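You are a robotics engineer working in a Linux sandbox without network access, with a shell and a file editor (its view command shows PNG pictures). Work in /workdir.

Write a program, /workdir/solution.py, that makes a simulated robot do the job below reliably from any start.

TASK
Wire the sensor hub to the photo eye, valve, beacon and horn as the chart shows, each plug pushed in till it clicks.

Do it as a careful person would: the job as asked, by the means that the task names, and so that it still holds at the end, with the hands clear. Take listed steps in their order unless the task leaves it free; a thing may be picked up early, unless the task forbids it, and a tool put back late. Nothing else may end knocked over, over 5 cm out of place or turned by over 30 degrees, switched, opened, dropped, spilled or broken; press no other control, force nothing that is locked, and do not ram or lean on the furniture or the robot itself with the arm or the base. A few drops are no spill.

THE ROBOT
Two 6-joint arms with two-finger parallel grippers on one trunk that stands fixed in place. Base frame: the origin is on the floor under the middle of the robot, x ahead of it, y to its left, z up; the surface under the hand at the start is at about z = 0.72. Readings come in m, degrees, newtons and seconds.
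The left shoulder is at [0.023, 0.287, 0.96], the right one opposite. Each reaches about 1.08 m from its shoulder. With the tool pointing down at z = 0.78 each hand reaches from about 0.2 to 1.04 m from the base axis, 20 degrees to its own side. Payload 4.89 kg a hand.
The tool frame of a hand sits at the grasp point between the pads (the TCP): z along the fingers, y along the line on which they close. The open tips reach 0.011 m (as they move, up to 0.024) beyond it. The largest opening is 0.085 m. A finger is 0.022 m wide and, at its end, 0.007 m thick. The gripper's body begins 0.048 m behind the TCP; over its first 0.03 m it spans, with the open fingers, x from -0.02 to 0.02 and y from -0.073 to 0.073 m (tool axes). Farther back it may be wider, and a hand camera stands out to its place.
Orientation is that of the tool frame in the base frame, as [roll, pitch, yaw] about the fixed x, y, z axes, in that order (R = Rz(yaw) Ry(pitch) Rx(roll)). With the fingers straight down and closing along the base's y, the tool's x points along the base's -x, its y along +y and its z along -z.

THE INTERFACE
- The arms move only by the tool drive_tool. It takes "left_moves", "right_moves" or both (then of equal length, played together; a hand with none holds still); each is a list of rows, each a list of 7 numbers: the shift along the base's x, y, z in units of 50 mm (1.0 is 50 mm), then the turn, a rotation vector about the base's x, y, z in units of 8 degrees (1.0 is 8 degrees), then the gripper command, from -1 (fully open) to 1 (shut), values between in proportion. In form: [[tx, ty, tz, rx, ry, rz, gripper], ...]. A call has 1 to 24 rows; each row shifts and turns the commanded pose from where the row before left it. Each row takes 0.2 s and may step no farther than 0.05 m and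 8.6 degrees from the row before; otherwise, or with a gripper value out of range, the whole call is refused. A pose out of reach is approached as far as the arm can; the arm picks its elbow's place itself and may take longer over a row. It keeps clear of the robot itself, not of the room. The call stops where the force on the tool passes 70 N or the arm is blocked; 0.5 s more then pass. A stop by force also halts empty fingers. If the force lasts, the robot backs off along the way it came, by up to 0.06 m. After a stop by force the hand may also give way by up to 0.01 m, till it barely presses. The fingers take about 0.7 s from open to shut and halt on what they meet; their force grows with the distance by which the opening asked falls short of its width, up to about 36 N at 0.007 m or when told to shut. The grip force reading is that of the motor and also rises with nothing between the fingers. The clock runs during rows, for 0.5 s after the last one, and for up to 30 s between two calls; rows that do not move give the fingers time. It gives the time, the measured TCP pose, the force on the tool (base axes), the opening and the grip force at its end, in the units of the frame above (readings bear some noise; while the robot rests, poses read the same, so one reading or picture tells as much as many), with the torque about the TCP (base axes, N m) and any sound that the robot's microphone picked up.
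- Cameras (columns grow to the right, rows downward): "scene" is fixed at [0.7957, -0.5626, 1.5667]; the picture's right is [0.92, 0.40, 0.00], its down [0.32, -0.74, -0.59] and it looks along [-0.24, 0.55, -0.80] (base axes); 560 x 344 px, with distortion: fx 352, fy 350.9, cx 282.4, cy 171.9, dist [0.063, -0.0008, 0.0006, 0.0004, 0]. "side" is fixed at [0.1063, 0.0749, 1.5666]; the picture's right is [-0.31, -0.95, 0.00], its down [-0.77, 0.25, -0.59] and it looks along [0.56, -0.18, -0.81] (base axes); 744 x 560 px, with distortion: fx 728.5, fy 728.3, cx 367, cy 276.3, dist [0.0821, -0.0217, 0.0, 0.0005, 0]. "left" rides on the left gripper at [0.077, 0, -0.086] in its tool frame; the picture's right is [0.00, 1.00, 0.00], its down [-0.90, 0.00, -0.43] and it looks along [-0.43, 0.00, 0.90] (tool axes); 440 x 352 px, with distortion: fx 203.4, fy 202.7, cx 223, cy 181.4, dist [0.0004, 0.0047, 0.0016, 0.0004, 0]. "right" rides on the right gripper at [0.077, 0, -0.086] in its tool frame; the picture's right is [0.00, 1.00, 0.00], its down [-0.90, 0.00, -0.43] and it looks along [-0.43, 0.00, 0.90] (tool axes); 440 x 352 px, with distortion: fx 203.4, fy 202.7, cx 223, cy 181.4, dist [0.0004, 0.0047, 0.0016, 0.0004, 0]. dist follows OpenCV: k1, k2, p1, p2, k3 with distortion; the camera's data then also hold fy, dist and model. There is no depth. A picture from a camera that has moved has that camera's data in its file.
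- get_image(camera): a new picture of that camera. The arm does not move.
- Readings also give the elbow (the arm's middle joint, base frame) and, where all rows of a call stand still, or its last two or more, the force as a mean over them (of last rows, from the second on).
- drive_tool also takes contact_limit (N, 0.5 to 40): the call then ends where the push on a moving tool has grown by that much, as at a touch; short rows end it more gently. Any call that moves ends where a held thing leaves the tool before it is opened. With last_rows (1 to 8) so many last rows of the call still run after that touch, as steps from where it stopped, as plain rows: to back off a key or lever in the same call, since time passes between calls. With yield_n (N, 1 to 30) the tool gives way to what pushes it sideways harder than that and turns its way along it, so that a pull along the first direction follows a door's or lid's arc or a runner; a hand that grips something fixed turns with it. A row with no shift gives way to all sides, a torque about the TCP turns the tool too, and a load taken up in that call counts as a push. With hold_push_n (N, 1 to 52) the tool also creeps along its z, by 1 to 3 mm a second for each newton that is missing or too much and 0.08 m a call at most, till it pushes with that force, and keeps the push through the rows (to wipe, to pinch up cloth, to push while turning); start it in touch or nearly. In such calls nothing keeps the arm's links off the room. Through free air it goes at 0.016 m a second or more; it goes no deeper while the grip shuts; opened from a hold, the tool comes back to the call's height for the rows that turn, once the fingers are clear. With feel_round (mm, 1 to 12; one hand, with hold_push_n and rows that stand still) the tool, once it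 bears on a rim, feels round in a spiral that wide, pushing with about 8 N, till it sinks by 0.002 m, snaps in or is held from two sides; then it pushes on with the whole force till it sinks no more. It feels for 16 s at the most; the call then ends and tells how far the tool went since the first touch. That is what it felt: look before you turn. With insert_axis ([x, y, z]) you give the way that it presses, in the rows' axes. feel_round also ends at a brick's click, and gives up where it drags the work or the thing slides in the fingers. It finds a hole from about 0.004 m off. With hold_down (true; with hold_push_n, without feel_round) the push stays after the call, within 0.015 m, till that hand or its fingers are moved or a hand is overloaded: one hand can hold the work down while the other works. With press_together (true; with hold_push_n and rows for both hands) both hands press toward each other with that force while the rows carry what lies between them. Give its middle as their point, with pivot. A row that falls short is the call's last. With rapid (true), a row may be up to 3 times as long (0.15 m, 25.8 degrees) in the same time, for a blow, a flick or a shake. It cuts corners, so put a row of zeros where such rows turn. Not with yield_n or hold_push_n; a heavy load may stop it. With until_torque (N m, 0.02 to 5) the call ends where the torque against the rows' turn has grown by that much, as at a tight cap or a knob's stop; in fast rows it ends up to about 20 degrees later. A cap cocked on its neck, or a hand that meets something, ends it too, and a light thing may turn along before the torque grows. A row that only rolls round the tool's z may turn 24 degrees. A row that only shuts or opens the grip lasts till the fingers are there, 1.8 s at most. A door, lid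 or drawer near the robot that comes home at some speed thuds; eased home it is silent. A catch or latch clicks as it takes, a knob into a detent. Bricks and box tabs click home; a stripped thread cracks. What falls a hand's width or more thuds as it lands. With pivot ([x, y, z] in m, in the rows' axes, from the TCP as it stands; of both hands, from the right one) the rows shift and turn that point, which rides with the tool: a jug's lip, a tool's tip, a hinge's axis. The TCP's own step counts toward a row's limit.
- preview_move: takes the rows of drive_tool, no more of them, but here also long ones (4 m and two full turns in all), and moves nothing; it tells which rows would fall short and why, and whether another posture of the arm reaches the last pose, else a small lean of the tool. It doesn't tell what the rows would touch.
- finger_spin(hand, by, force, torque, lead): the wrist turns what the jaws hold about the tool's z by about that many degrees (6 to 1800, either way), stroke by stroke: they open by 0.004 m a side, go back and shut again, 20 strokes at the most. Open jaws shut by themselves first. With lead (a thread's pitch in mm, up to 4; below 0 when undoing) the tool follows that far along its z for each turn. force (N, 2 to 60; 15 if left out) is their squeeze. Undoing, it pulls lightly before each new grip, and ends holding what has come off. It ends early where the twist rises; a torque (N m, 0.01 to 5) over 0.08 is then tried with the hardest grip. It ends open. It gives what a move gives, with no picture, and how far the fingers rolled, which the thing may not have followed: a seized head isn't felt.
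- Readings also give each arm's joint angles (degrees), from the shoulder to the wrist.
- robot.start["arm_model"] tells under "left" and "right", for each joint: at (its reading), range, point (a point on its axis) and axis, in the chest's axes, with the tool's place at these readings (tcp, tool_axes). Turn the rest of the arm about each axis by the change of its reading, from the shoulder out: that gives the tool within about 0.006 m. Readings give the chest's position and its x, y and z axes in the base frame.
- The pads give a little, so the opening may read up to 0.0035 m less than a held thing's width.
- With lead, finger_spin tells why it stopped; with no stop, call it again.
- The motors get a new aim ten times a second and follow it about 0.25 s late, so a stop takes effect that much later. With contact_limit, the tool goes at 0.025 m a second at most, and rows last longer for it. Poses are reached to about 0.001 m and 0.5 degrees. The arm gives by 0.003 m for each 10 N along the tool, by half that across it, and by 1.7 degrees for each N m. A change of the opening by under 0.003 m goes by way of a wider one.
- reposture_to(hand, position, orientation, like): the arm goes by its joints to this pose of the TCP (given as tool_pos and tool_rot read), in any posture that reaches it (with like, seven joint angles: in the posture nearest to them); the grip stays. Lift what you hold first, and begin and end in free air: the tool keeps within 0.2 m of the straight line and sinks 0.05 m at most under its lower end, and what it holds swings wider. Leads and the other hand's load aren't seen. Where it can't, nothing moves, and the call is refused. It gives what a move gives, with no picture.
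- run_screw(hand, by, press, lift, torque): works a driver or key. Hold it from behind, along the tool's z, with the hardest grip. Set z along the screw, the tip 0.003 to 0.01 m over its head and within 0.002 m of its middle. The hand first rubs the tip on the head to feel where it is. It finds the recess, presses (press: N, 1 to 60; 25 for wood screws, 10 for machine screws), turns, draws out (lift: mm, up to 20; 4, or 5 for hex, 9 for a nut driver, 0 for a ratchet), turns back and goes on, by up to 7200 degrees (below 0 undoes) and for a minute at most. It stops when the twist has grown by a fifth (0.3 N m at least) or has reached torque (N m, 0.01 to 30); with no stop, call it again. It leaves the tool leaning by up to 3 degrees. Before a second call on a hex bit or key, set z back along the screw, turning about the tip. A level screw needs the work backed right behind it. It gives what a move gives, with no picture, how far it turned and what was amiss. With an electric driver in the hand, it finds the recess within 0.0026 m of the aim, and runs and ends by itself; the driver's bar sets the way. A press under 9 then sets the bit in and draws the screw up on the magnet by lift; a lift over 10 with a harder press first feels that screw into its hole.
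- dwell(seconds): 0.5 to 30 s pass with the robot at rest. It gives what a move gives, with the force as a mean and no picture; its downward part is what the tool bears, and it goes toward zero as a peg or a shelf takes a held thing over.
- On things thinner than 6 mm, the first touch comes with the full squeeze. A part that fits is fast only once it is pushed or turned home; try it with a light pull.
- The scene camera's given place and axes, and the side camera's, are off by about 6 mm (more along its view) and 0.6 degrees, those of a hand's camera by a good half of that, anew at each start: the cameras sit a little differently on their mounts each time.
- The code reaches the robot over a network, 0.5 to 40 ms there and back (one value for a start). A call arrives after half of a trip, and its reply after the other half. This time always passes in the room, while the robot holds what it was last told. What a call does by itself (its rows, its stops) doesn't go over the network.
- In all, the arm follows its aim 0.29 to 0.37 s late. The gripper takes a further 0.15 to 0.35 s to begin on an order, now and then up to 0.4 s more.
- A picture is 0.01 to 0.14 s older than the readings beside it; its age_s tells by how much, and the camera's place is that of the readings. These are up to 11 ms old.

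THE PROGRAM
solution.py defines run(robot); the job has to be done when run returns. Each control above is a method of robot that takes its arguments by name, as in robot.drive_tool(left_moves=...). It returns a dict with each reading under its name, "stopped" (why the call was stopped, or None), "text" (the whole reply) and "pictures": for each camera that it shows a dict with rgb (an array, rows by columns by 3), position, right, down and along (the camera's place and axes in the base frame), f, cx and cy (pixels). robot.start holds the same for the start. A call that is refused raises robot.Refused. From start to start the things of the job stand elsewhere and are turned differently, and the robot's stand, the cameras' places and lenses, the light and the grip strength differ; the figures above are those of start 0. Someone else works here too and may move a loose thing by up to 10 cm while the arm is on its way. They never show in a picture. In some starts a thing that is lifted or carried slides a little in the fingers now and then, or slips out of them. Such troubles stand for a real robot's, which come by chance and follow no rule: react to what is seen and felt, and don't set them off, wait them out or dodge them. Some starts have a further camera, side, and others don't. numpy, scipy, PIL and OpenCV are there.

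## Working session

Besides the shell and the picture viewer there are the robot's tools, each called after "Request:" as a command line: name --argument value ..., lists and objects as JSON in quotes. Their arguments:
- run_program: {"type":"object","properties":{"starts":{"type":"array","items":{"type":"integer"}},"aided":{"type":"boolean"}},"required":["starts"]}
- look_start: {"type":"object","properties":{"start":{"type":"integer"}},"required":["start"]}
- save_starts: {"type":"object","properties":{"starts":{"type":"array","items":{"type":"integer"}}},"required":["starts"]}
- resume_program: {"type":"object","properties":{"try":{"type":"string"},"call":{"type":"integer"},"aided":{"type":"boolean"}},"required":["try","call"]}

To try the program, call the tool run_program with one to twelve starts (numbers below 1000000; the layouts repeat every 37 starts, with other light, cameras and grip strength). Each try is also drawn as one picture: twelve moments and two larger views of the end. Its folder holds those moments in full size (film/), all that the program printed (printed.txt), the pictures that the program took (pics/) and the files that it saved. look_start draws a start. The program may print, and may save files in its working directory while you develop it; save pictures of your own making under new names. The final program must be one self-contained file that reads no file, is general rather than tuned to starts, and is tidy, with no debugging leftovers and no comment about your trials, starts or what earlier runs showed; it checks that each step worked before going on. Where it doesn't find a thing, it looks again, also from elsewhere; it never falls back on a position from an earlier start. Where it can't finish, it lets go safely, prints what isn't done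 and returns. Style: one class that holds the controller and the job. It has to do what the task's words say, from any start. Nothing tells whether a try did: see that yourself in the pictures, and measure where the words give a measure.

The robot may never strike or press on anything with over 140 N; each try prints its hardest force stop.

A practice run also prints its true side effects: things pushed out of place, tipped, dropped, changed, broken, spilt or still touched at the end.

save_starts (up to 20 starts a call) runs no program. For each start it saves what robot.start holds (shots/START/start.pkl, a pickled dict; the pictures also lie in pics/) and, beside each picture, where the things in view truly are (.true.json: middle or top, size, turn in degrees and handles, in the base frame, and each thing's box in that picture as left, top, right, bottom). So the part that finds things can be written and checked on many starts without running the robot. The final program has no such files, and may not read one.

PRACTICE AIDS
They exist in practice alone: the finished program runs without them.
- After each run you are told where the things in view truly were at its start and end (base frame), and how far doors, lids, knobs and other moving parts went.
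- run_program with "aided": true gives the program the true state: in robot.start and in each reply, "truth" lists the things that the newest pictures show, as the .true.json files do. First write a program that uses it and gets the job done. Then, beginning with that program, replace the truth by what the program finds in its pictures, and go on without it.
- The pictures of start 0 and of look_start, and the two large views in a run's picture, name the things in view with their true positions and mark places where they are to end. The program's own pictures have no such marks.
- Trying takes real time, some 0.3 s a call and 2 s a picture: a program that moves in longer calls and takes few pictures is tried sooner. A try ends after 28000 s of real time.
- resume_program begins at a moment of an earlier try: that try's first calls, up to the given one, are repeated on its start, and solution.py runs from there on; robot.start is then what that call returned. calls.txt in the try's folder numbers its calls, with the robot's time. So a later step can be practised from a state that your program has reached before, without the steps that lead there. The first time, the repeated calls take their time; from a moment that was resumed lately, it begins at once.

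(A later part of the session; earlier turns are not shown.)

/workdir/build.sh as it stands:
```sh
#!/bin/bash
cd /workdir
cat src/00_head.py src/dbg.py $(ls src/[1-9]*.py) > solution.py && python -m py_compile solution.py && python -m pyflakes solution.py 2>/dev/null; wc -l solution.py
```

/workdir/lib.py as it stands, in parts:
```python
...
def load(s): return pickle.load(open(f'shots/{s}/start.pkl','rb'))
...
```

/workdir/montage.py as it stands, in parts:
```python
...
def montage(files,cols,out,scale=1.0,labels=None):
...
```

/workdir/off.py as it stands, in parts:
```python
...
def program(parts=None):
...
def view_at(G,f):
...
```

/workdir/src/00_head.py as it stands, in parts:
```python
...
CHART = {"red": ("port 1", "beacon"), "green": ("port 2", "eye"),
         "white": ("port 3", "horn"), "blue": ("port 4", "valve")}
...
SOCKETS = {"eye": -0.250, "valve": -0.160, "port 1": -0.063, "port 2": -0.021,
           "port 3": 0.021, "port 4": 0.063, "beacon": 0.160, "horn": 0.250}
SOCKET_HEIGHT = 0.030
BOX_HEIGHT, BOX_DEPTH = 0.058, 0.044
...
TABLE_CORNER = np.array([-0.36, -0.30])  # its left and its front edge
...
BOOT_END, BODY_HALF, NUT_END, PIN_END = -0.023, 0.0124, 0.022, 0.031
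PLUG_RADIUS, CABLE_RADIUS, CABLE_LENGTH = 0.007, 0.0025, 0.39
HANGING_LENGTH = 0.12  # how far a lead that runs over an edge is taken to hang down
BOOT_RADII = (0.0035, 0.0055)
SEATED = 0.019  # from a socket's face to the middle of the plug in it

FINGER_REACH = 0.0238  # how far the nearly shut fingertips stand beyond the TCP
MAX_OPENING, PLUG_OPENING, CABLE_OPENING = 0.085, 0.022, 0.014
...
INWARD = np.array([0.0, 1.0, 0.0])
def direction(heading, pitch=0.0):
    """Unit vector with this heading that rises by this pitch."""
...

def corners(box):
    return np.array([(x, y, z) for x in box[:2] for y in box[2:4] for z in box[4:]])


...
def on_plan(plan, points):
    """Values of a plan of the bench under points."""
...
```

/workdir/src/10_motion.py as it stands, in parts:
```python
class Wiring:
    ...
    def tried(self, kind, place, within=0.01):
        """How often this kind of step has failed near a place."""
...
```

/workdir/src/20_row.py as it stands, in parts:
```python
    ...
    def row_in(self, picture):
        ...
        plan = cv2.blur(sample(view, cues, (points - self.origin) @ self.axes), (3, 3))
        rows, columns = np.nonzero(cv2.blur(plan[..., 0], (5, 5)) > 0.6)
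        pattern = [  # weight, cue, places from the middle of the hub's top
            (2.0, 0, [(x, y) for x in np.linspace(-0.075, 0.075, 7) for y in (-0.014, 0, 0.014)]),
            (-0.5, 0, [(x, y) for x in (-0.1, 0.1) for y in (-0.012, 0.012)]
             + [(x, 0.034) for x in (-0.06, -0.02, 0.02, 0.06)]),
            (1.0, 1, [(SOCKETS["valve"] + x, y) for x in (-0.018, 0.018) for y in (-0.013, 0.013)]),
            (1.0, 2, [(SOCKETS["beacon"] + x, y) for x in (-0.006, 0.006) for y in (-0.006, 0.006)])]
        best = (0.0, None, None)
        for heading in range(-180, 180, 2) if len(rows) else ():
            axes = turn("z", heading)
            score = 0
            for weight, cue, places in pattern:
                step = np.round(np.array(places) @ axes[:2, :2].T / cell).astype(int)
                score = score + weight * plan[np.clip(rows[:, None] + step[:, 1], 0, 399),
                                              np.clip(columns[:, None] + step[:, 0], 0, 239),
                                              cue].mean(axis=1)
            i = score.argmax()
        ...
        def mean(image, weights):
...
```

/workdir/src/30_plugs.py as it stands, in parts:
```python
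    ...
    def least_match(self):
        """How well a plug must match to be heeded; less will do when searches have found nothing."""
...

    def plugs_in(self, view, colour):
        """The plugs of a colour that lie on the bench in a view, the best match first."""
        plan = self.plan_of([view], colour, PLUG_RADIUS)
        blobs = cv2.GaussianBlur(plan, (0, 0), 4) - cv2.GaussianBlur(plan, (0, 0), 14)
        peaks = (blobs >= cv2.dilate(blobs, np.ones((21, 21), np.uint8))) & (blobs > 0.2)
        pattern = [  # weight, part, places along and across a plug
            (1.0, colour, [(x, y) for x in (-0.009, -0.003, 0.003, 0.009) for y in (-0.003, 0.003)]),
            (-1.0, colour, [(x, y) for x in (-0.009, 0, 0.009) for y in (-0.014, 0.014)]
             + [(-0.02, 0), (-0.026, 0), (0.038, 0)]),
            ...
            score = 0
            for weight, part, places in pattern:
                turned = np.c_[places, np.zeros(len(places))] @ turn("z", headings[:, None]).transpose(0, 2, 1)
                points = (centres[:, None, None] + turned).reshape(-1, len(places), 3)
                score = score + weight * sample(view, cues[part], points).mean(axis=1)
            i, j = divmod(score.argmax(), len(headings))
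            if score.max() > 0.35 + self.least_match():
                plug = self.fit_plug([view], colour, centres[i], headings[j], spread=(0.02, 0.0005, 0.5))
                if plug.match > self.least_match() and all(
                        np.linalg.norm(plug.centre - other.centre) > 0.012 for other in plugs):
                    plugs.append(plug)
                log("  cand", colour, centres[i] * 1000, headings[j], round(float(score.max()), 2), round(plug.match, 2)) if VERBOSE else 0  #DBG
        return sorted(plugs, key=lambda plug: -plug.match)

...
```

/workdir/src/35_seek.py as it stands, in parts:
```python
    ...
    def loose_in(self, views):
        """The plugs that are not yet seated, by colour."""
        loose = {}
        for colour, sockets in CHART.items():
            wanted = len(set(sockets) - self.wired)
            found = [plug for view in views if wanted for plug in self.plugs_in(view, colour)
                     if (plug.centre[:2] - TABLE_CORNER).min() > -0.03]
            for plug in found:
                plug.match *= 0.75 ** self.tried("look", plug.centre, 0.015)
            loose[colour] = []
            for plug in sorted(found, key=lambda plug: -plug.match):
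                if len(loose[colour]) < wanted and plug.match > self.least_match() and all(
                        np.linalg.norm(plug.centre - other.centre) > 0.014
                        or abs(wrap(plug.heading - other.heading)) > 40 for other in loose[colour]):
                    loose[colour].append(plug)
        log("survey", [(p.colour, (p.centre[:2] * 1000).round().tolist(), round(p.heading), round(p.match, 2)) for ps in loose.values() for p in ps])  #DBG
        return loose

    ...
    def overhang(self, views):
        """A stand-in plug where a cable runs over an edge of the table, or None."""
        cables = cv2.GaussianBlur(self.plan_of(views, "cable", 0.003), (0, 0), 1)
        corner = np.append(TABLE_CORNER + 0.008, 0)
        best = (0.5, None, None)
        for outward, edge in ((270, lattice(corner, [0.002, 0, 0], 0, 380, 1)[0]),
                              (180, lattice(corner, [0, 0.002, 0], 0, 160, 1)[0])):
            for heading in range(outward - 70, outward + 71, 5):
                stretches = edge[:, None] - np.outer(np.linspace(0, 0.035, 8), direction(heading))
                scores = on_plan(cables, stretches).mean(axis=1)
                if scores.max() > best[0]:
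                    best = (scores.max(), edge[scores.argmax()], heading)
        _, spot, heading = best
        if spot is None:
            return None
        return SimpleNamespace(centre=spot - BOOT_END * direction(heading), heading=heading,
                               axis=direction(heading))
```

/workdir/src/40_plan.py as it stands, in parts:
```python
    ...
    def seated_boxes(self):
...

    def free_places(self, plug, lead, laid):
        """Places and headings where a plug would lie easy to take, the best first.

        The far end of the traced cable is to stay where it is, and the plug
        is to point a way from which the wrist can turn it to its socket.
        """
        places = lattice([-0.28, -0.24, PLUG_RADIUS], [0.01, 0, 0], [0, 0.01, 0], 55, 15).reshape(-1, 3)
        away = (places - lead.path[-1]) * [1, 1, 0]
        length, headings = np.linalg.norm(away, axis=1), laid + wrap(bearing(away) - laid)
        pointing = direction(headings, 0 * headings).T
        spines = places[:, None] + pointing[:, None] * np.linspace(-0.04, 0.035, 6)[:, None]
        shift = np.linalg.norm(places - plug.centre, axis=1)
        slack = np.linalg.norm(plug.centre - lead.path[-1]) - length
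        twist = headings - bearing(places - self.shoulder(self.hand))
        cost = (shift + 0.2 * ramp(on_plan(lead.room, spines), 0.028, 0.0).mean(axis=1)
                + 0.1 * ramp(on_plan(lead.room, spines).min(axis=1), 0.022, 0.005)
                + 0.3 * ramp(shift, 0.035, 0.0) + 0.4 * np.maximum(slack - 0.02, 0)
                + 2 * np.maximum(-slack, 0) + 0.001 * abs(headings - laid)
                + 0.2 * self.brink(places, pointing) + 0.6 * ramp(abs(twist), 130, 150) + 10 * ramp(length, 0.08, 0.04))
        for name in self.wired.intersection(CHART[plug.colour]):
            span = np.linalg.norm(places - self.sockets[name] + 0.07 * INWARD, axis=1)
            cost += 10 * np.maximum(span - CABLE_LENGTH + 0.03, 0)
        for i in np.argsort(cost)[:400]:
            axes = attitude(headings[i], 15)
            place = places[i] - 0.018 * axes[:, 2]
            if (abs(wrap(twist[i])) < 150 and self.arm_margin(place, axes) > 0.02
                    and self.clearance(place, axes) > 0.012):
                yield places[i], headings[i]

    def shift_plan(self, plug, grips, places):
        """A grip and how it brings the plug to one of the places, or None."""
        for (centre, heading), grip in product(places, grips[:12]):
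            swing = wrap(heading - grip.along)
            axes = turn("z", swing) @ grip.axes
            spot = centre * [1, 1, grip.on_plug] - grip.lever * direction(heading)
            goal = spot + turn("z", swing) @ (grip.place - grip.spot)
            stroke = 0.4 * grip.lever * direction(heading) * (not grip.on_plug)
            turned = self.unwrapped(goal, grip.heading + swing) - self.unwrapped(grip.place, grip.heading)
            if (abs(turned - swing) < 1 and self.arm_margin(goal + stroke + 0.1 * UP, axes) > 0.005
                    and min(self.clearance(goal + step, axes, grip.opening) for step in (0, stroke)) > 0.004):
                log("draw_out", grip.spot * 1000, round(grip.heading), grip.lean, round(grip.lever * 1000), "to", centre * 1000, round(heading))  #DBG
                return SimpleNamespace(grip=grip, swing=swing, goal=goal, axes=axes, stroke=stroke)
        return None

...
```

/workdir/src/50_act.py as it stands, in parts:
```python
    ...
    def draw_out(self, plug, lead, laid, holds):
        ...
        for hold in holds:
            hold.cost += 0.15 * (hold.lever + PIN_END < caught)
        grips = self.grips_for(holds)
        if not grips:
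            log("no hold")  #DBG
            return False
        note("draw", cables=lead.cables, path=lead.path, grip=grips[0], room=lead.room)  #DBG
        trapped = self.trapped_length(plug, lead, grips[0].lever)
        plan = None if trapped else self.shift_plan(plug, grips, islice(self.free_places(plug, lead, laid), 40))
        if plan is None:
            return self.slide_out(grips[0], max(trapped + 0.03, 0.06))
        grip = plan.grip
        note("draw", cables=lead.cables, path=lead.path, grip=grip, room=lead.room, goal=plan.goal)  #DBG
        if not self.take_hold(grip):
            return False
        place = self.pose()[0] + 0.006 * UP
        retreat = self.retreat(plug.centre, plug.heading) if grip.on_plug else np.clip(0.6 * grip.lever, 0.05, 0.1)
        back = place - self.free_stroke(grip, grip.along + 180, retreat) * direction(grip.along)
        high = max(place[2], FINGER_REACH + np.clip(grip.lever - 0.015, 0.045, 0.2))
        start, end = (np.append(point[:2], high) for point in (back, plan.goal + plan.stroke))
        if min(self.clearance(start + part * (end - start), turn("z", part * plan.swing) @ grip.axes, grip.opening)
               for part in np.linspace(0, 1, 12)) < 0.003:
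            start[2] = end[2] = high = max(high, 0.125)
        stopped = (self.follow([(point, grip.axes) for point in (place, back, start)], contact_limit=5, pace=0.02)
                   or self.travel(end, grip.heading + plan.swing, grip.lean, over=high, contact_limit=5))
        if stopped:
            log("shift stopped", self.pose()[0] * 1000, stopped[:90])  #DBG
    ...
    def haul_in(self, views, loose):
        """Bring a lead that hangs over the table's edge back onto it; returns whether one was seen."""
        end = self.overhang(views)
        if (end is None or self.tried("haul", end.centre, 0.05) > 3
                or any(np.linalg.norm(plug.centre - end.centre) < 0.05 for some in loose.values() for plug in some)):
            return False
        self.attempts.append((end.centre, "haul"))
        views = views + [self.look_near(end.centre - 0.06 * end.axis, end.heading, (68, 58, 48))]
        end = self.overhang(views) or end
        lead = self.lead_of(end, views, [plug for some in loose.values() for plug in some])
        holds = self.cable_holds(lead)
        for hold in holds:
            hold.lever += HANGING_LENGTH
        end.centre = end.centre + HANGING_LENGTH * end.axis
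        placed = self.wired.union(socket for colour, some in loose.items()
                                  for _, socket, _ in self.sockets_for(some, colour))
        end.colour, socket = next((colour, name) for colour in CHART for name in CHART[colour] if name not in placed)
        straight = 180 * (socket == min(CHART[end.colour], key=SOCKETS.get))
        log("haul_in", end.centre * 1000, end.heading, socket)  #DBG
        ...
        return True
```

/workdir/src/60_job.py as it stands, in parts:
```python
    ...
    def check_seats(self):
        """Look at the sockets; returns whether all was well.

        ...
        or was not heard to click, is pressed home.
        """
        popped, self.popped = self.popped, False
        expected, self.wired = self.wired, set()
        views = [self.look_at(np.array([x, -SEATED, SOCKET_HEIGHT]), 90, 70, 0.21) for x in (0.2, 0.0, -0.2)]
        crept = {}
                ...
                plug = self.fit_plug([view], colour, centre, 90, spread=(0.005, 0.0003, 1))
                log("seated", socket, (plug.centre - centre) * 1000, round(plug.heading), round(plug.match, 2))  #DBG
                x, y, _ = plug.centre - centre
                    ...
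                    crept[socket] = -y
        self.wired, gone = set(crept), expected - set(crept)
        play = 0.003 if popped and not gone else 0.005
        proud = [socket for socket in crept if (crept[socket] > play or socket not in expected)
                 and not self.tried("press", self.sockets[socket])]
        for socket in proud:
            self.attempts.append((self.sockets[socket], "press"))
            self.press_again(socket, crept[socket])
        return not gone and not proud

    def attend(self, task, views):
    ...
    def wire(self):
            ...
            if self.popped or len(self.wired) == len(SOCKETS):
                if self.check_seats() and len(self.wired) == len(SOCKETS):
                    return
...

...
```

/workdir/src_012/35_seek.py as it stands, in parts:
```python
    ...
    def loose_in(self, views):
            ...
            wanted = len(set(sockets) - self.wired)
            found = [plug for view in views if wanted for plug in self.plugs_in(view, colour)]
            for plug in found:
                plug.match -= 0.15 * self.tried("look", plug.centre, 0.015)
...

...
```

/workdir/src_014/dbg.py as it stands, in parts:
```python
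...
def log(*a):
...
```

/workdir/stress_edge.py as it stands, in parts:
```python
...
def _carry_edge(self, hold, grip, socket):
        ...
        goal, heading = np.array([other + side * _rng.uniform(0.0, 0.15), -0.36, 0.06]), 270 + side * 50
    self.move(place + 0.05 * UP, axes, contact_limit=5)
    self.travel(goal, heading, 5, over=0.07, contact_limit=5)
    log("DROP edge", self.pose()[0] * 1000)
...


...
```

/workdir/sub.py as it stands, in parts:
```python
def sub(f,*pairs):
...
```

View /tmp/a.png

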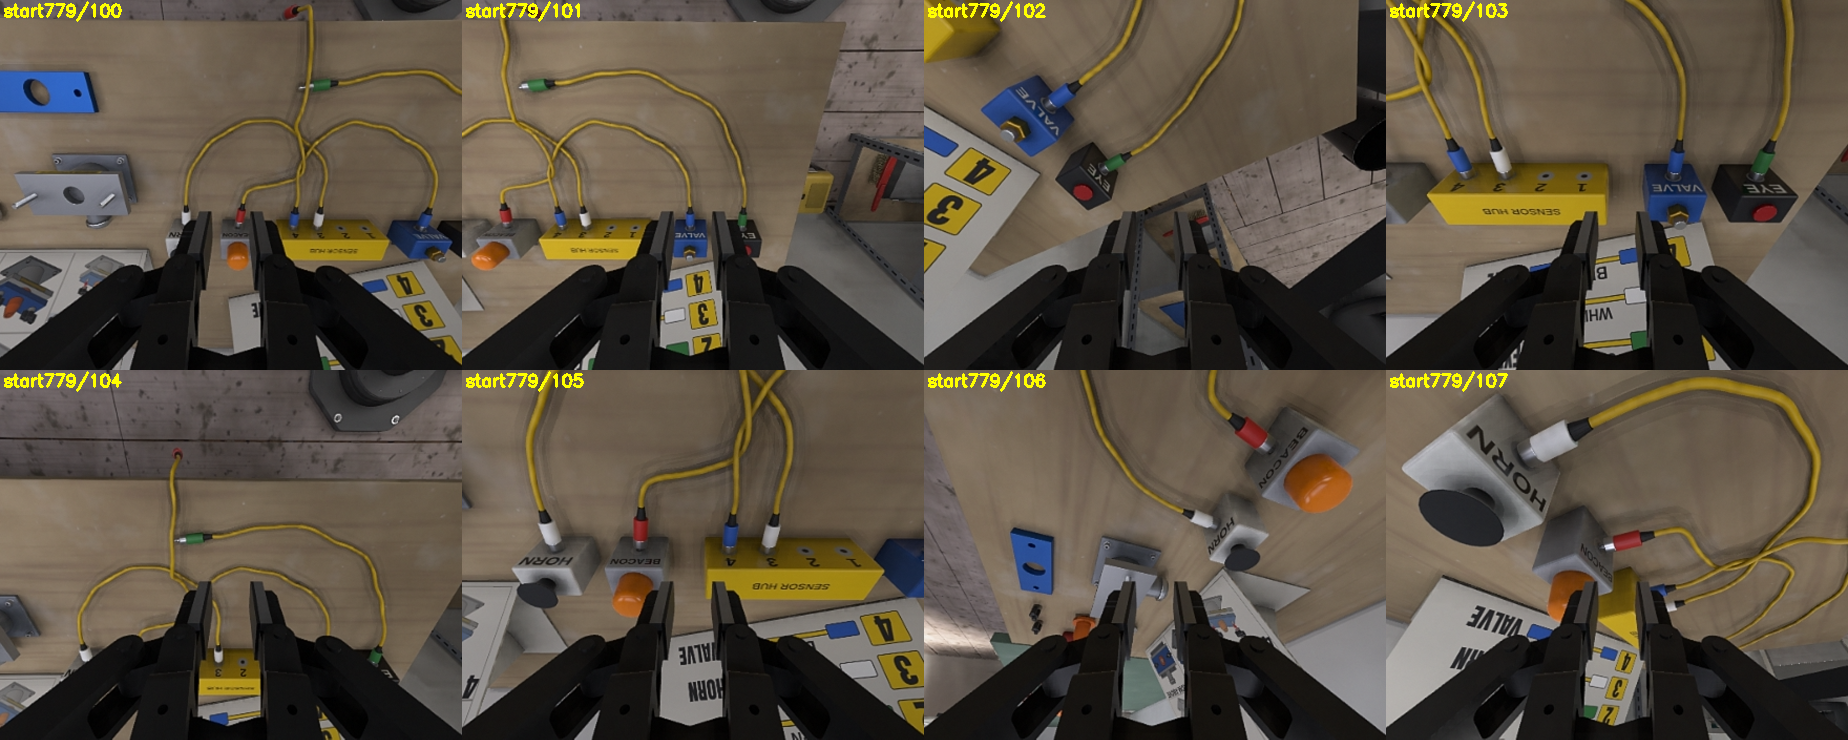

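```bash
cd /workdir && grep -B3 -A2 "VIEW 106" runs/017_start779/log.txt | cut -c1-260; cat > t_mask.py <<'E'
from off import *
import sys
from montage import montage
G=program(); ims=[]
for a in sys.argv[1:]:
    run,k=a.split(':'); job,v=view_at(G,f'runs/{run}/view{int(k):03d}.pkl')
    im=cv2.resize(v.rgb[...,::-1].copy(),None,fx=2,fy=2)
    m=G['silhouette'](v,[G['corners'](b) for b in job.seated_boxes()+[b for n in ('hub','beacon','horn','valve','eye') for b in G['FITTINGS'][n]]])
    for b in job.seated_boxes()+[b for n in ('hub','beacon','horn','valve','eye') for b in G['FITTINGS'][n]]:
        m=G['silhouette'](v,[G['corners'](b)])
        cs,_=cv2.findContours(cv2.resize(m,None,fx=2,fy=2),cv2.RETR_LIST,cv2.CHAIN_APPROX_NONE); cv2.drawContours(im,cs,-1,(255,255,0),1)
    print(a,v.position,v.picture.get('age_s')); ims.append(im)
montage(ims,2,'/tmp/a.png',0.8,sys.argv[1:])
E
python t_mask.py 017_start779:106 017_start779:141
```

```text
drive 1006.4 [101.1 -46.3 156.3] [-0.   0.6  0.1] 0.022  
VIEW 105
drive 1009.7 [217.3 -88.5 181.2] [0.7 0.6 0. ] 0.022  
VIEW 106
survey [('red', [158.0, -17.0], 83, 0.83), ('green', [48.0, -226.0], 7, 0.89)]
TASK red port 1  [157.7 -16.8   7. ]
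017_start779:106 [ 0.12342117 -0.11988782  0.2286688 ] 0.041
017_start779:141 [-0.15626914 -0.13351986  0.26096947] 0.037
```

View /tmp/a.png

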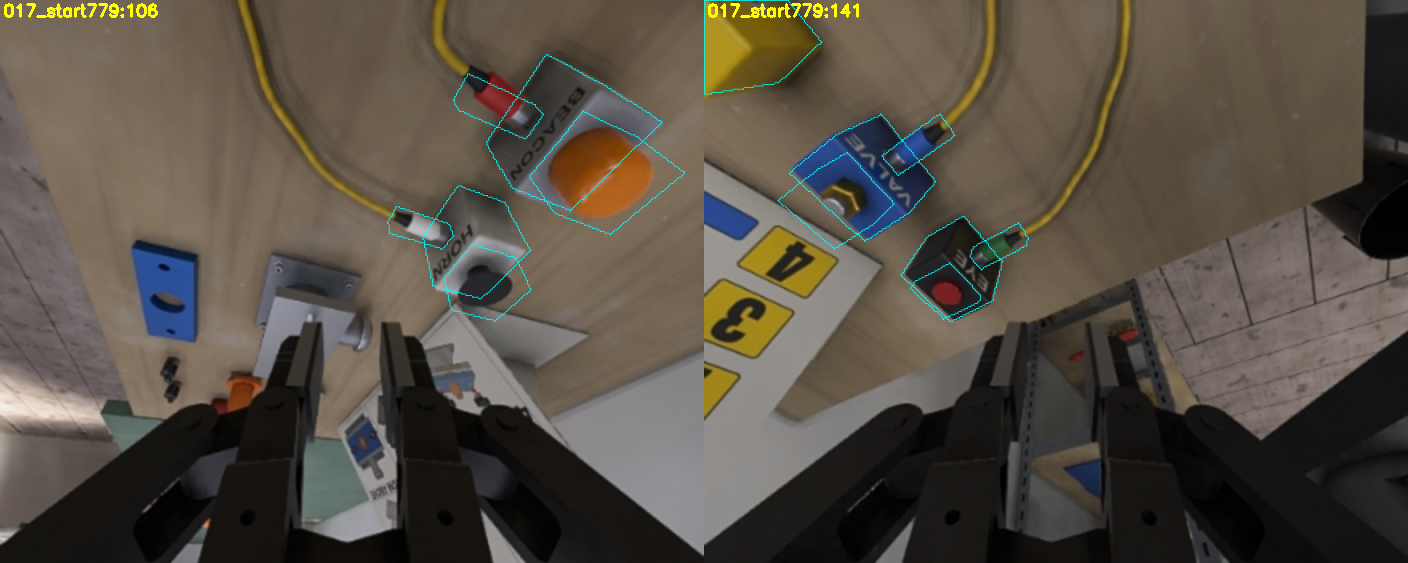

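```bash
cd /workdir && R=runs/017_start784; ls $R/draw* | tr '\n' ' '; cat > t_draw.py <<'E'
from off import *
import sys
from montage import montage
G=program(); ims=[]
for a in sys.argv[1:]:
    run,k=a.split(':'); k=int(k); job,v=view_at(G,f'runs/{run}/view{k:03d}.pkl'); d=pickle.load(open(f'runs/{run}/draw{k:03d}.pkl','rb'))
    im=cv2.resize(v.rgb[...,::-1].copy(),None,fx=2,fy=2,interpolation=cv2.INTER_CUBIC); g=d['grip']
    for b in G['hand_boxes'](g.opening)[:2]:
        P=g.place+G['corners'](b)[[1,3,7,5]]@g.axes.T; P[:,2]=0.003
        cv2.polylines(im,[(G['project'](v,P)*2+0.5).round().astype(np.int32)],True,(255,255,0),1)
    for p in G['project'](v,d['path']+[0,0,0.003])*2+0.5: cv2.circle(im,tuple(p.round().astype(int).tolist()),1,(255,0,255),-1)
    ims.append(im[:480])
montage(ims,3,'/tmp/a.png',0.72,sys.argv[1:])
E
python t_draw.py $(ls $R/draw*.pkl | sed 's/.*draw0*\([0-9]*\).pkl/017_start784:\1/' | sed -n '4,15p')
```

```text
runs/017_start784/draw010.pkl runs/017_start784/draw020.pkl runs/017_start784/draw024.pkl runs/017_start784/draw039.pkl runs/017_start784/draw042.pkl runs/017_start784/draw045.pkl runs/017_start784/draw048.pkl runs/017_start784/draw051.pkl runs/017_start784/draw055.pkl runs/017_start784/draw059.pkl runs/017_start784/draw073.pkl runs/017_start784/draw081.pkl runs/017_start784/draw090.pkl runs/017_start784/draw093.pkl runs/017_start784/draw096.pkl runs/017_start784/draw099.pkl runs/017_start784/draw102.pkl runs/017_start784/draw105.pkl runs/017_start784/draw108.pkl runs/017_start784/draw112.pkl runs/017_start784/draw127.pkl runs/017_start784/draw142.pkl runs/017_start784/draw147.pkl runs/017_start784/draw179.pkl runs/017_start784/draw204.pkl runs/017_start784/draw208.pkl 
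```

View /tmp/a.png

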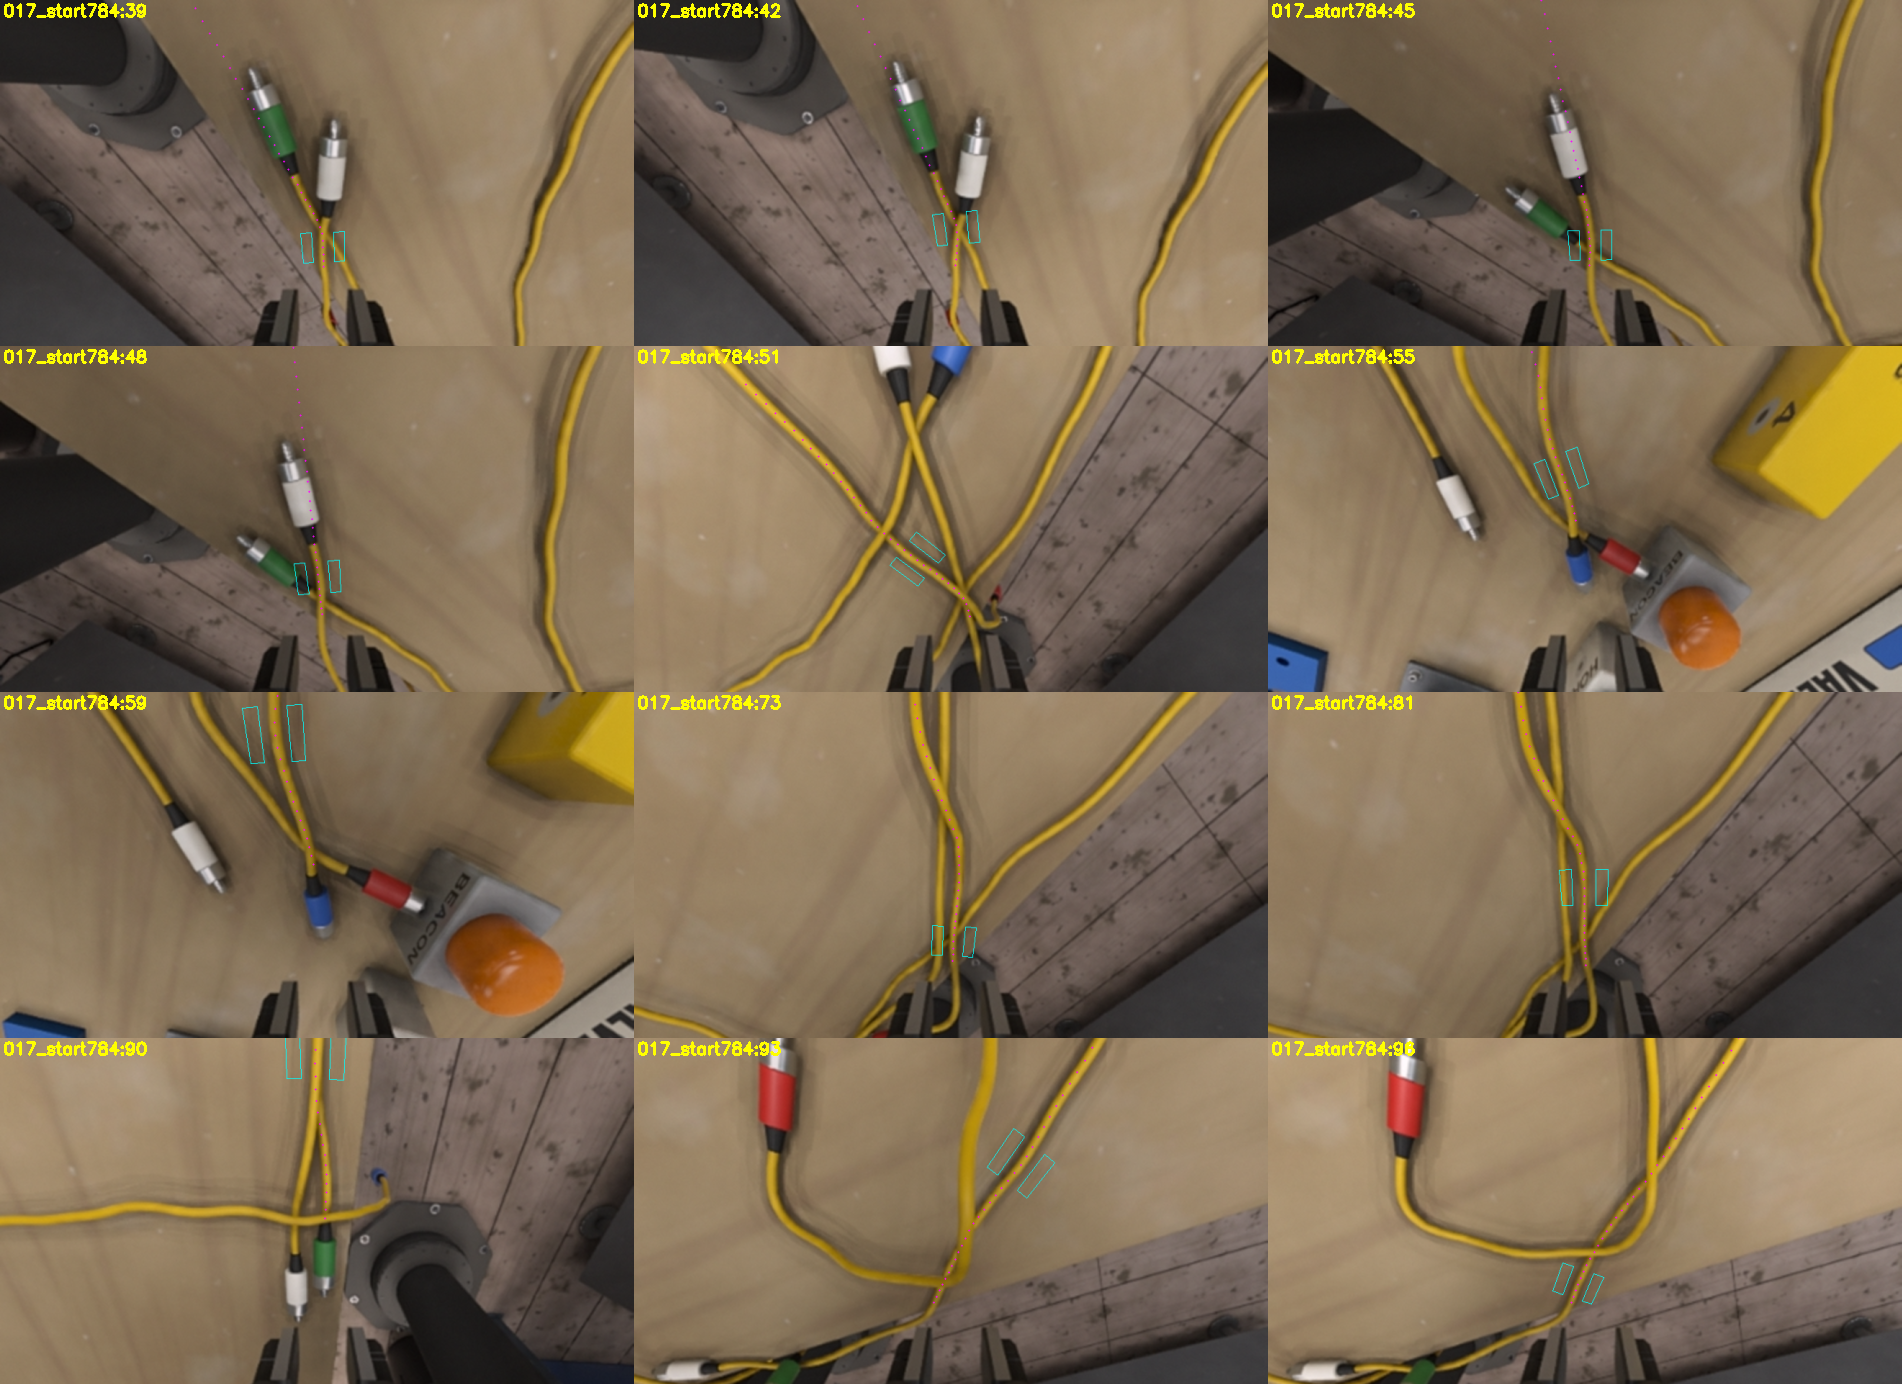

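```bash
cd /workdir && cat runs/01[3467]*/log.txt | grep '^seated' | python -c "
import sys,re,numpy as np,collections
d=collections.defaultdict(list)
for l in sys.stdin:
    n=[float(x) for x in re.findall(r'-?\d+\.?\d*',l[l.index('['):])]
    if n[4]>0.3: d[l[7:l.index('[')]].append((n[1],n[3]))
for k,v in d.items():
    y=np.sort([a for a,b in v]); print(k,len(y),np.percentile(y,[50,90]).round(1),y[:9],'heading',np.percentile([b for a,b in v],[0,50,100]))
"; cat runs/01[34]*/log.txt | grep '^pushed.*snap' | python -c "
import sys,re,numpy as np
y=[[float(x) for x in re.findall(r'-?\d+\.?\d*',l)][1] for l in sys.stdin]; print(np.percentile(y,[0,10,50,90,100]))"; grep -h "pressed" runs/*/log.txt
```

```text
port 1  40 [-2.1 -1.8] [-3.  -2.9 -2.8 -2.6 -2.6 -2.6 -2.6 -2.5 -2.4] heading [89. 91. 94.]
port 3  45 [-1.  -0.5] [-3.2 -2.7 -2.3 -2.2 -2.2 -2.2 -1.9 -1.8 -1.7] heading [88. 90. 93.]
horn  45 [-0.9 -0.3] [-3.1 -3.1 -2.9 -2.9 -2.7 -2.7 -2.4 -2.  -2. ] heading [85. 88. 89.]
beacon  43 [-2.1 -1.6] [-5.  -4.8 -4.6 -4.6 -3.7 -3.1 -2.7 -2.6 -2.5] heading [86. 91. 93.]
eye  40 [-1.9 -1.6] [-5.7 -2.6 -2.5 -2.4 -2.3 -2.3 -2.3 -2.2 -2.2] heading [89. 90. 93.]
port 2  39 [-1.8 -1.3] [-2.2 -2.2 -2.1 -2.1 -2.1 -2.1 -2.1 -2.1 -2. ] heading [87. 89. 93.]
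valve  44 [-1.7 -1.2] [-3.6 -3.3 -3.2 -3.  -3.  -2.9 -2.8 -2.5 -2.5] heading [90. 91. 94.]
port 4  44 [-1.8 -1.4] [-2.6 -2.3 -2.3 -2.3 -2.2 -2.2 -2.2 -2.  -2. ] heading [87. 88. 91.]
[-4.2 -2.5 -0.9  0.4  2. ]
pressed eye [-0.3 -2.4  2.4] 0.0143
```

```bash
cd /workdir && python - <<'E'
from sub import *
sub('60_job.py',
('''        popped, self.popped = self.popped, False
        expected, self.wired = self.wired, set()
''','''        expected, self.wired, self.popped = self.wired, set(), False
'''),
('''        self.wired, gone = set(crept), expected - set(crept)
        play = 0.003 if popped and not gone else 0.005
        proud = [socket for socket in crept if (crept[socket] > play or socket not in expected)
                 and not self.tried("press", self.sockets[socket])]
''','''        self.wired = set(crept)
        proud = [socket for socket in crept if (crept[socket] > SEAT_PLAY or socket not in expected)
                 and self.tried("press", self.sockets[socket]) < 2]
'''),
('''        return not gone and not proud
''','''        return len(crept) == len(SOCKETS) and not proud
'''),
('''"""Look at the sockets; returns whether all was well.''','''"""Look at the sockets; returns whether every plug was home.'''),
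('''                if self.check_seats() and len(self.wired) == len(SOCKETS):''','''                if self.check_seats():'''),
('''log("seated", socket, (plug.centre - centre) * 1000, round(plug.heading), round(plug.match, 2))  #DBG''','''log("seated", socket, (plug.centre - centre) * 1000, round(plug.heading), round(plug.match, 2)) if socket in expected or plug.match > 0.1 else 0  #DBG'''))
sub('00_head.py',('''the middle of the plug in it
''','''the middle of the plug in it
SEAT_PLAY = 0.0034  # how much farther out a plug that is home may seem to stand
'''))
sub('35_seek.py',
('''            found = [plug for view in views if wanted for plug in self.plugs_in(view, colour)
                     if (plug.centre[:2] - TABLE_CORNER).min() > -0.03]
''','''            found = [plug for view in views if wanted for plug in self.plugs_in(view, colour)]
'''),
('''        best = (0.5, None, None)
        for outward''','''        best = (0.0, None, None)
        for outward'''),
('''            for heading in range(outward - 70, outward + 71, 5):
                stretches = edge[:, None] - np.outer(np.linspace(0, 0.035, 8), direction(heading))
                scores = on_plan(cables, stretches).mean(axis=1)
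''','''            tries = np.array([self.tried("haul", spot, 0.02) for spot in edge])
            for heading in range(outward - 70, outward + 71, 5):
                stretches = edge[:, None] - np.outer(np.linspace(0, 0.035, 8), direction(heading))
                scores = on_plan(cables, stretches).mean(axis=1)
                scores *= (scores > 0.5) * 0.8 ** tries * (1 - abs(heading - outward) / 250)
'''),
('''        return SimpleNamespace(centre=spot - BOOT_END * direction(heading), heading=heading,
                               axis=direction(heading))''','''        return SimpleNamespace(spot=spot, centre=spot - BOOT_END * direction(heading), heading=heading,
                               axis=direction(heading))'''))
sub('30_plugs.py',
('''                if plug.match > self.least_match() and all(''','''                if plug.match > self.least_match() and self.may_lie(plug) and all('''),
('''    def plugs_in(self''','''    def may_lie(self, plug):
        """Whether a loose plug could be there: on the bench, and not with its nose in a wired socket."""
        x, y, _ = plug.centre + NUT_END * plug.axis
        return ((plug.centre[:2] - TABLE_CORNER).min() > -0.03 and plug.centre[1] < BOX_DEPTH
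                and not any(y > -0.004 and abs(x - SOCKETS[name]) < 0.025
                            for name in self.wired.intersection(CHART[plug.colour])))

    def plugs_in(self'''))
sub('40_plan.py',
('''    def free_places(self, plug, lead, laid):
        """Places and headings where a plug would lie easy to take, the best first.

        The far end of the traced cable is to stay where it is, and the plug
        is to point a way from which the wrist can turn it to its socket.
''','''    def free_places(self, plug, lead, laid, lever):
        """Places and headings where a plug would lie easy to take, the best first.

        The far end of the traced cable is to stay where it is, a seated end is not
        to be pulled on by a hand this far behind the plug, and the plug is to point
        a way from which the wrist can turn it to its socket.
'''),
('''        for name in self.wired.intersection(CHART[plug.colour]):
            span = np.linalg.norm(places - self.sockets[name] + 0.07 * INWARD, axis=1)
            cost += 10 * np.maximum(span - CABLE_LENGTH + 0.03, 0)
''','''        lever = max(lever, 0.0)
        for name in self.wired.intersection(CHART[plug.colour]):
            span = np.linalg.norm(places - self.sockets[name] + 0.07 * INWARD, axis=1)
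            tether = np.hypot(span - (1 - LAYING_STROKE) * lever, lift_for(lever) - SOCKET_HEIGHT)
            cost += 10 * np.maximum(tether + lever + 0.03 - CABLE_LENGTH, 0)
'''),
('''stroke = 0.4 * grip.lever''','''stroke = LAYING_STROKE * grip.lever'''))
sub('00_head.py',
('''BOOT_RADII =''','''LAYING_STROKE = 0.4  # the share of a dangling end's length by which the hand backs off as it lays it
BOOT_RADII ='''),
('''def corners(box):''','''def lift_for(lever):
    """How high a lead that is held this far behind its plug is carried."""
    return np.clip(lever - 0.015, 0.045, 0.16)


def corners(box):'''))
sub('50_act.py',
('''        plan = None if trapped else self.shift_plan(plug, grips, islice(self.free_places(plug, lead, laid), 40))
''','''        places = islice(self.free_places(plug, lead, laid, grips[0].lever), 40)
        plan = None if trapped else self.shift_plan(plug, grips, places)
'''),
('''FINGER_REACH + np.clip(grip.lever - 0.015, 0.045, 0.2))''','''FINGER_REACH + lift_for(grip.lever))'''),
('''self.tried("haul", end.centre, 0.05) > 3
''','''self.tried("haul", end.spot, 0.1) > 2 + 2 * self.blanks
'''),
('''        self.attempts.append((end.centre, "haul"))
''',''),
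('''        end = self.overhang(views) or end
''','''        end = self.overhang(views) or end
        self.attempts.append((end.spot, "haul"))
'''),
('''            hold.lever += HANGING_LENGTH
''','''            hold.cost += hold.lever
            hold.lever += HANGING_LENGTH
'''))
E
./build.sh; python - <<'E'
from off import *
np.set_printoptions(precision=1,suppress=True,linewidth=200)
G=program(); G['log']=lambda *a: print('   ',*a) if a[0] not in('survey',) else 0
import re
for run in sorted(glob.glob('runs/017*')):
    k=0; L=open(run+'/log.txt').read().split('\n')
    for i,l in enumerate(L):
        if l.startswith('VIEW'): k=int(l.split()[1])
        if l.startswith('haul_in') and '784' not in run:
            job,v3=view_at(G,f'{run}/view{k:03d}.pkl'); vs=[view_at(G,f'{run}/view{m:03d}.pkl')[1] for m in (k-2,k-1)]
            job.look_near=lambda *a:v3; job.take_hold=lambda g:False
            print(run[5:],k,'|',re.sub(r'\s+',' ',l+' '+L[i+1]))
            job.haul_in(vs,job.loose_in(vs))
E
```

```text
1489 solution.py
017_start778 47 | haul_in [ 109.5 -434.5 0. ] 265 port 1 draw_out [ 125.2 -267.2 0. ] 84 0 168 to [ -40. -230. 7.] 209
    haul_in [ 109.5 -434.5    0. ] 265 port 1
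    draw_out [ 125.2 -267.2    0. ] 84 0 168 to [ -30. -220.    7.] 208
017_start778 75 | haul_in [ -59. -430.1 0. ] 285 port 4 draw_out [-102.5 -267.9 0. ] -77 0 168 to [ 110. -230. 7.] -22
    haul_in [ -59.  -430.1    0. ] 285 port 4
    draw_out [-102.5 -267.9    0. ] -77 0 168 to [ -20. -130.    7.] -1
017_start779 41 | haul_in [ 194.8 -432.8 0. ] 280 port 1 draw_out [ 166.7 -267.2 0. ] 98 0 168 to [-130. -240. 7.] 202
    haul_in [ 194.8 -432.8    0. ] 280 port 1
    draw_out [ 166.7 -267.2    0. ] 98 0 168 to [ -50. -120.    7.] 179
017_start779 44 | haul_in [ 17.6 -421.6 0. ] 245 port 1 draw_out [ 87.6 -268.9 0. ] 68 0 168 to [-140. -240. 7.] 204
    haul_in [  29.1 -426.4    0. ] 250 port 1
    draw_out [  87.8 -269.     0. ] 67 0 168 to [ -80. -120.    7.] 177
017_start779 47 | haul_in [ -7.5 -415.8 0. ] 240 port 1 draw_out [ 81.9 -257.7 0. ] 65 0 182 to [-120. -230. 7.] 204
    haul_in [   5.6 -421.6    0. ] 245 port 1
    draw_out [  76.1 -269.1    0. ] 65 0 168 to [ -80. -120.    7.] 177
017_start779 50 | haul_in [ 6.5 -415.8 0. ] 240 port 1 draw_out [ 96.6 -259.5 0. ] 65 0 180 to [ -60. -230. 7.] 210
    haul_in [  19.6 -421.6    0. ] 245 port 1
    draw_out [  91.7 -269.9    0. ] 64 0 168 to [ -40. -220.    7.] 211
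017_start779 73 | haul_in [ 37.6 -421.6 0. ] 245 port 1 draw_out [ 109.7 -269.9 0. ] 64 0 168 to [ -50. -230. 7.] 210
    haul_in [  37.6 -421.6    0. ] 245 port 1
    draw_out [ 109.7 -269.9    0. ] 64 0 168 to [ -40. -220.    7.] 209
017_start780 41 | haul_in [ 99.6 -352.4 0. ] 335 port 3 draw_out [ -48.3 -284. 0. ] -27 0 163 to [ 140. -140. 7.] 363
017_start780 44 | haul_in [ -11.9 -401.5 0. ] 230 port 3 draw_out [ 100.3 -269.9 0. ] 47 0 173 to [ -10. -120. 7.] 168
    haul_in [ -11.9 -401.5    0. ] 230 port 3
    draw_out [ 100.3 -269.9    0. ] 47 0 173 to [  20. -120.    7.] 166
017_start783 60 | haul_in [-307. -430.1 0. ] 255 port 2 draw_out [-263.5 -267.9 0. ] 80 0 168 to [-140. -220. 7.] -39
    haul_in [-307.  -430.1    0. ] 255 port 2
    draw_out [-263.5 -267.9    0. ] 80 0 168 to [-140. -220.    7.] -39
017_start783 68 | haul_in [-167. -430.1 0. ] 285 port 2 draw_out [-210.7 -267.9 0. ] -71 0 168 to [-120. -220. 7.] -40
    haul_in [-167.  -430.1    0. ] 285 port 2
    draw_out [-210.7 -267.9    0. ] -71 0 168 to [-120. -220.    7.] -40
017_start783 81 | haul_in [-166.5 -434.5 0. ] 265 port 4 draw_out [-151.8 -267.1 0. ] 83 0 168 to [ -50. -220. 7.] -41
    haul_in [-166.5 -434.5    0. ] 265 port 4
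    draw_out [-151.8 -267.1    0. ] 83 0 168 to [ -50. -220.    7.] -41
017_start783 89 | haul_in [ -28.5 -415.8 0. ] 300 port 4 draw_out [-112.5 -270.3 0. ] -60 0 168 to [ 70. -240. 7.] -19
    haul_in [ -41.6 -421.6    0. ] 295 port 4
    draw_out [-113.  -269.6    0. ] -61 0 168 to [  10. -230.    7.] -22
017_start788 35 | haul_in [ -16. -435. 0.] 270 horn draw_out [ -15.7 -267. 0. ] -90 0 168 to [ 260. -240. 7.] -23
    haul_in [ -16. -435.    0.] 270 horn
    draw_out [ -15.7 -267.     0. ] -90 0 168 to [ 210. -120.    7.] 3
```

```bash
cd /workdir && sed -i 's/self.move(place + 0.05 \* UP, axes, contact_limit=5)/self.move(place + 0.11 * UP, axes, contact_limit=5)/; s/over=0.07, contact_limit=5/over=0.13, contact_limit=5/' stress_edge.py && ./build.sh && cat stress_edge.py >> solution.py && python -m py_compile solution.py
```

```text
1489 solution.py
```

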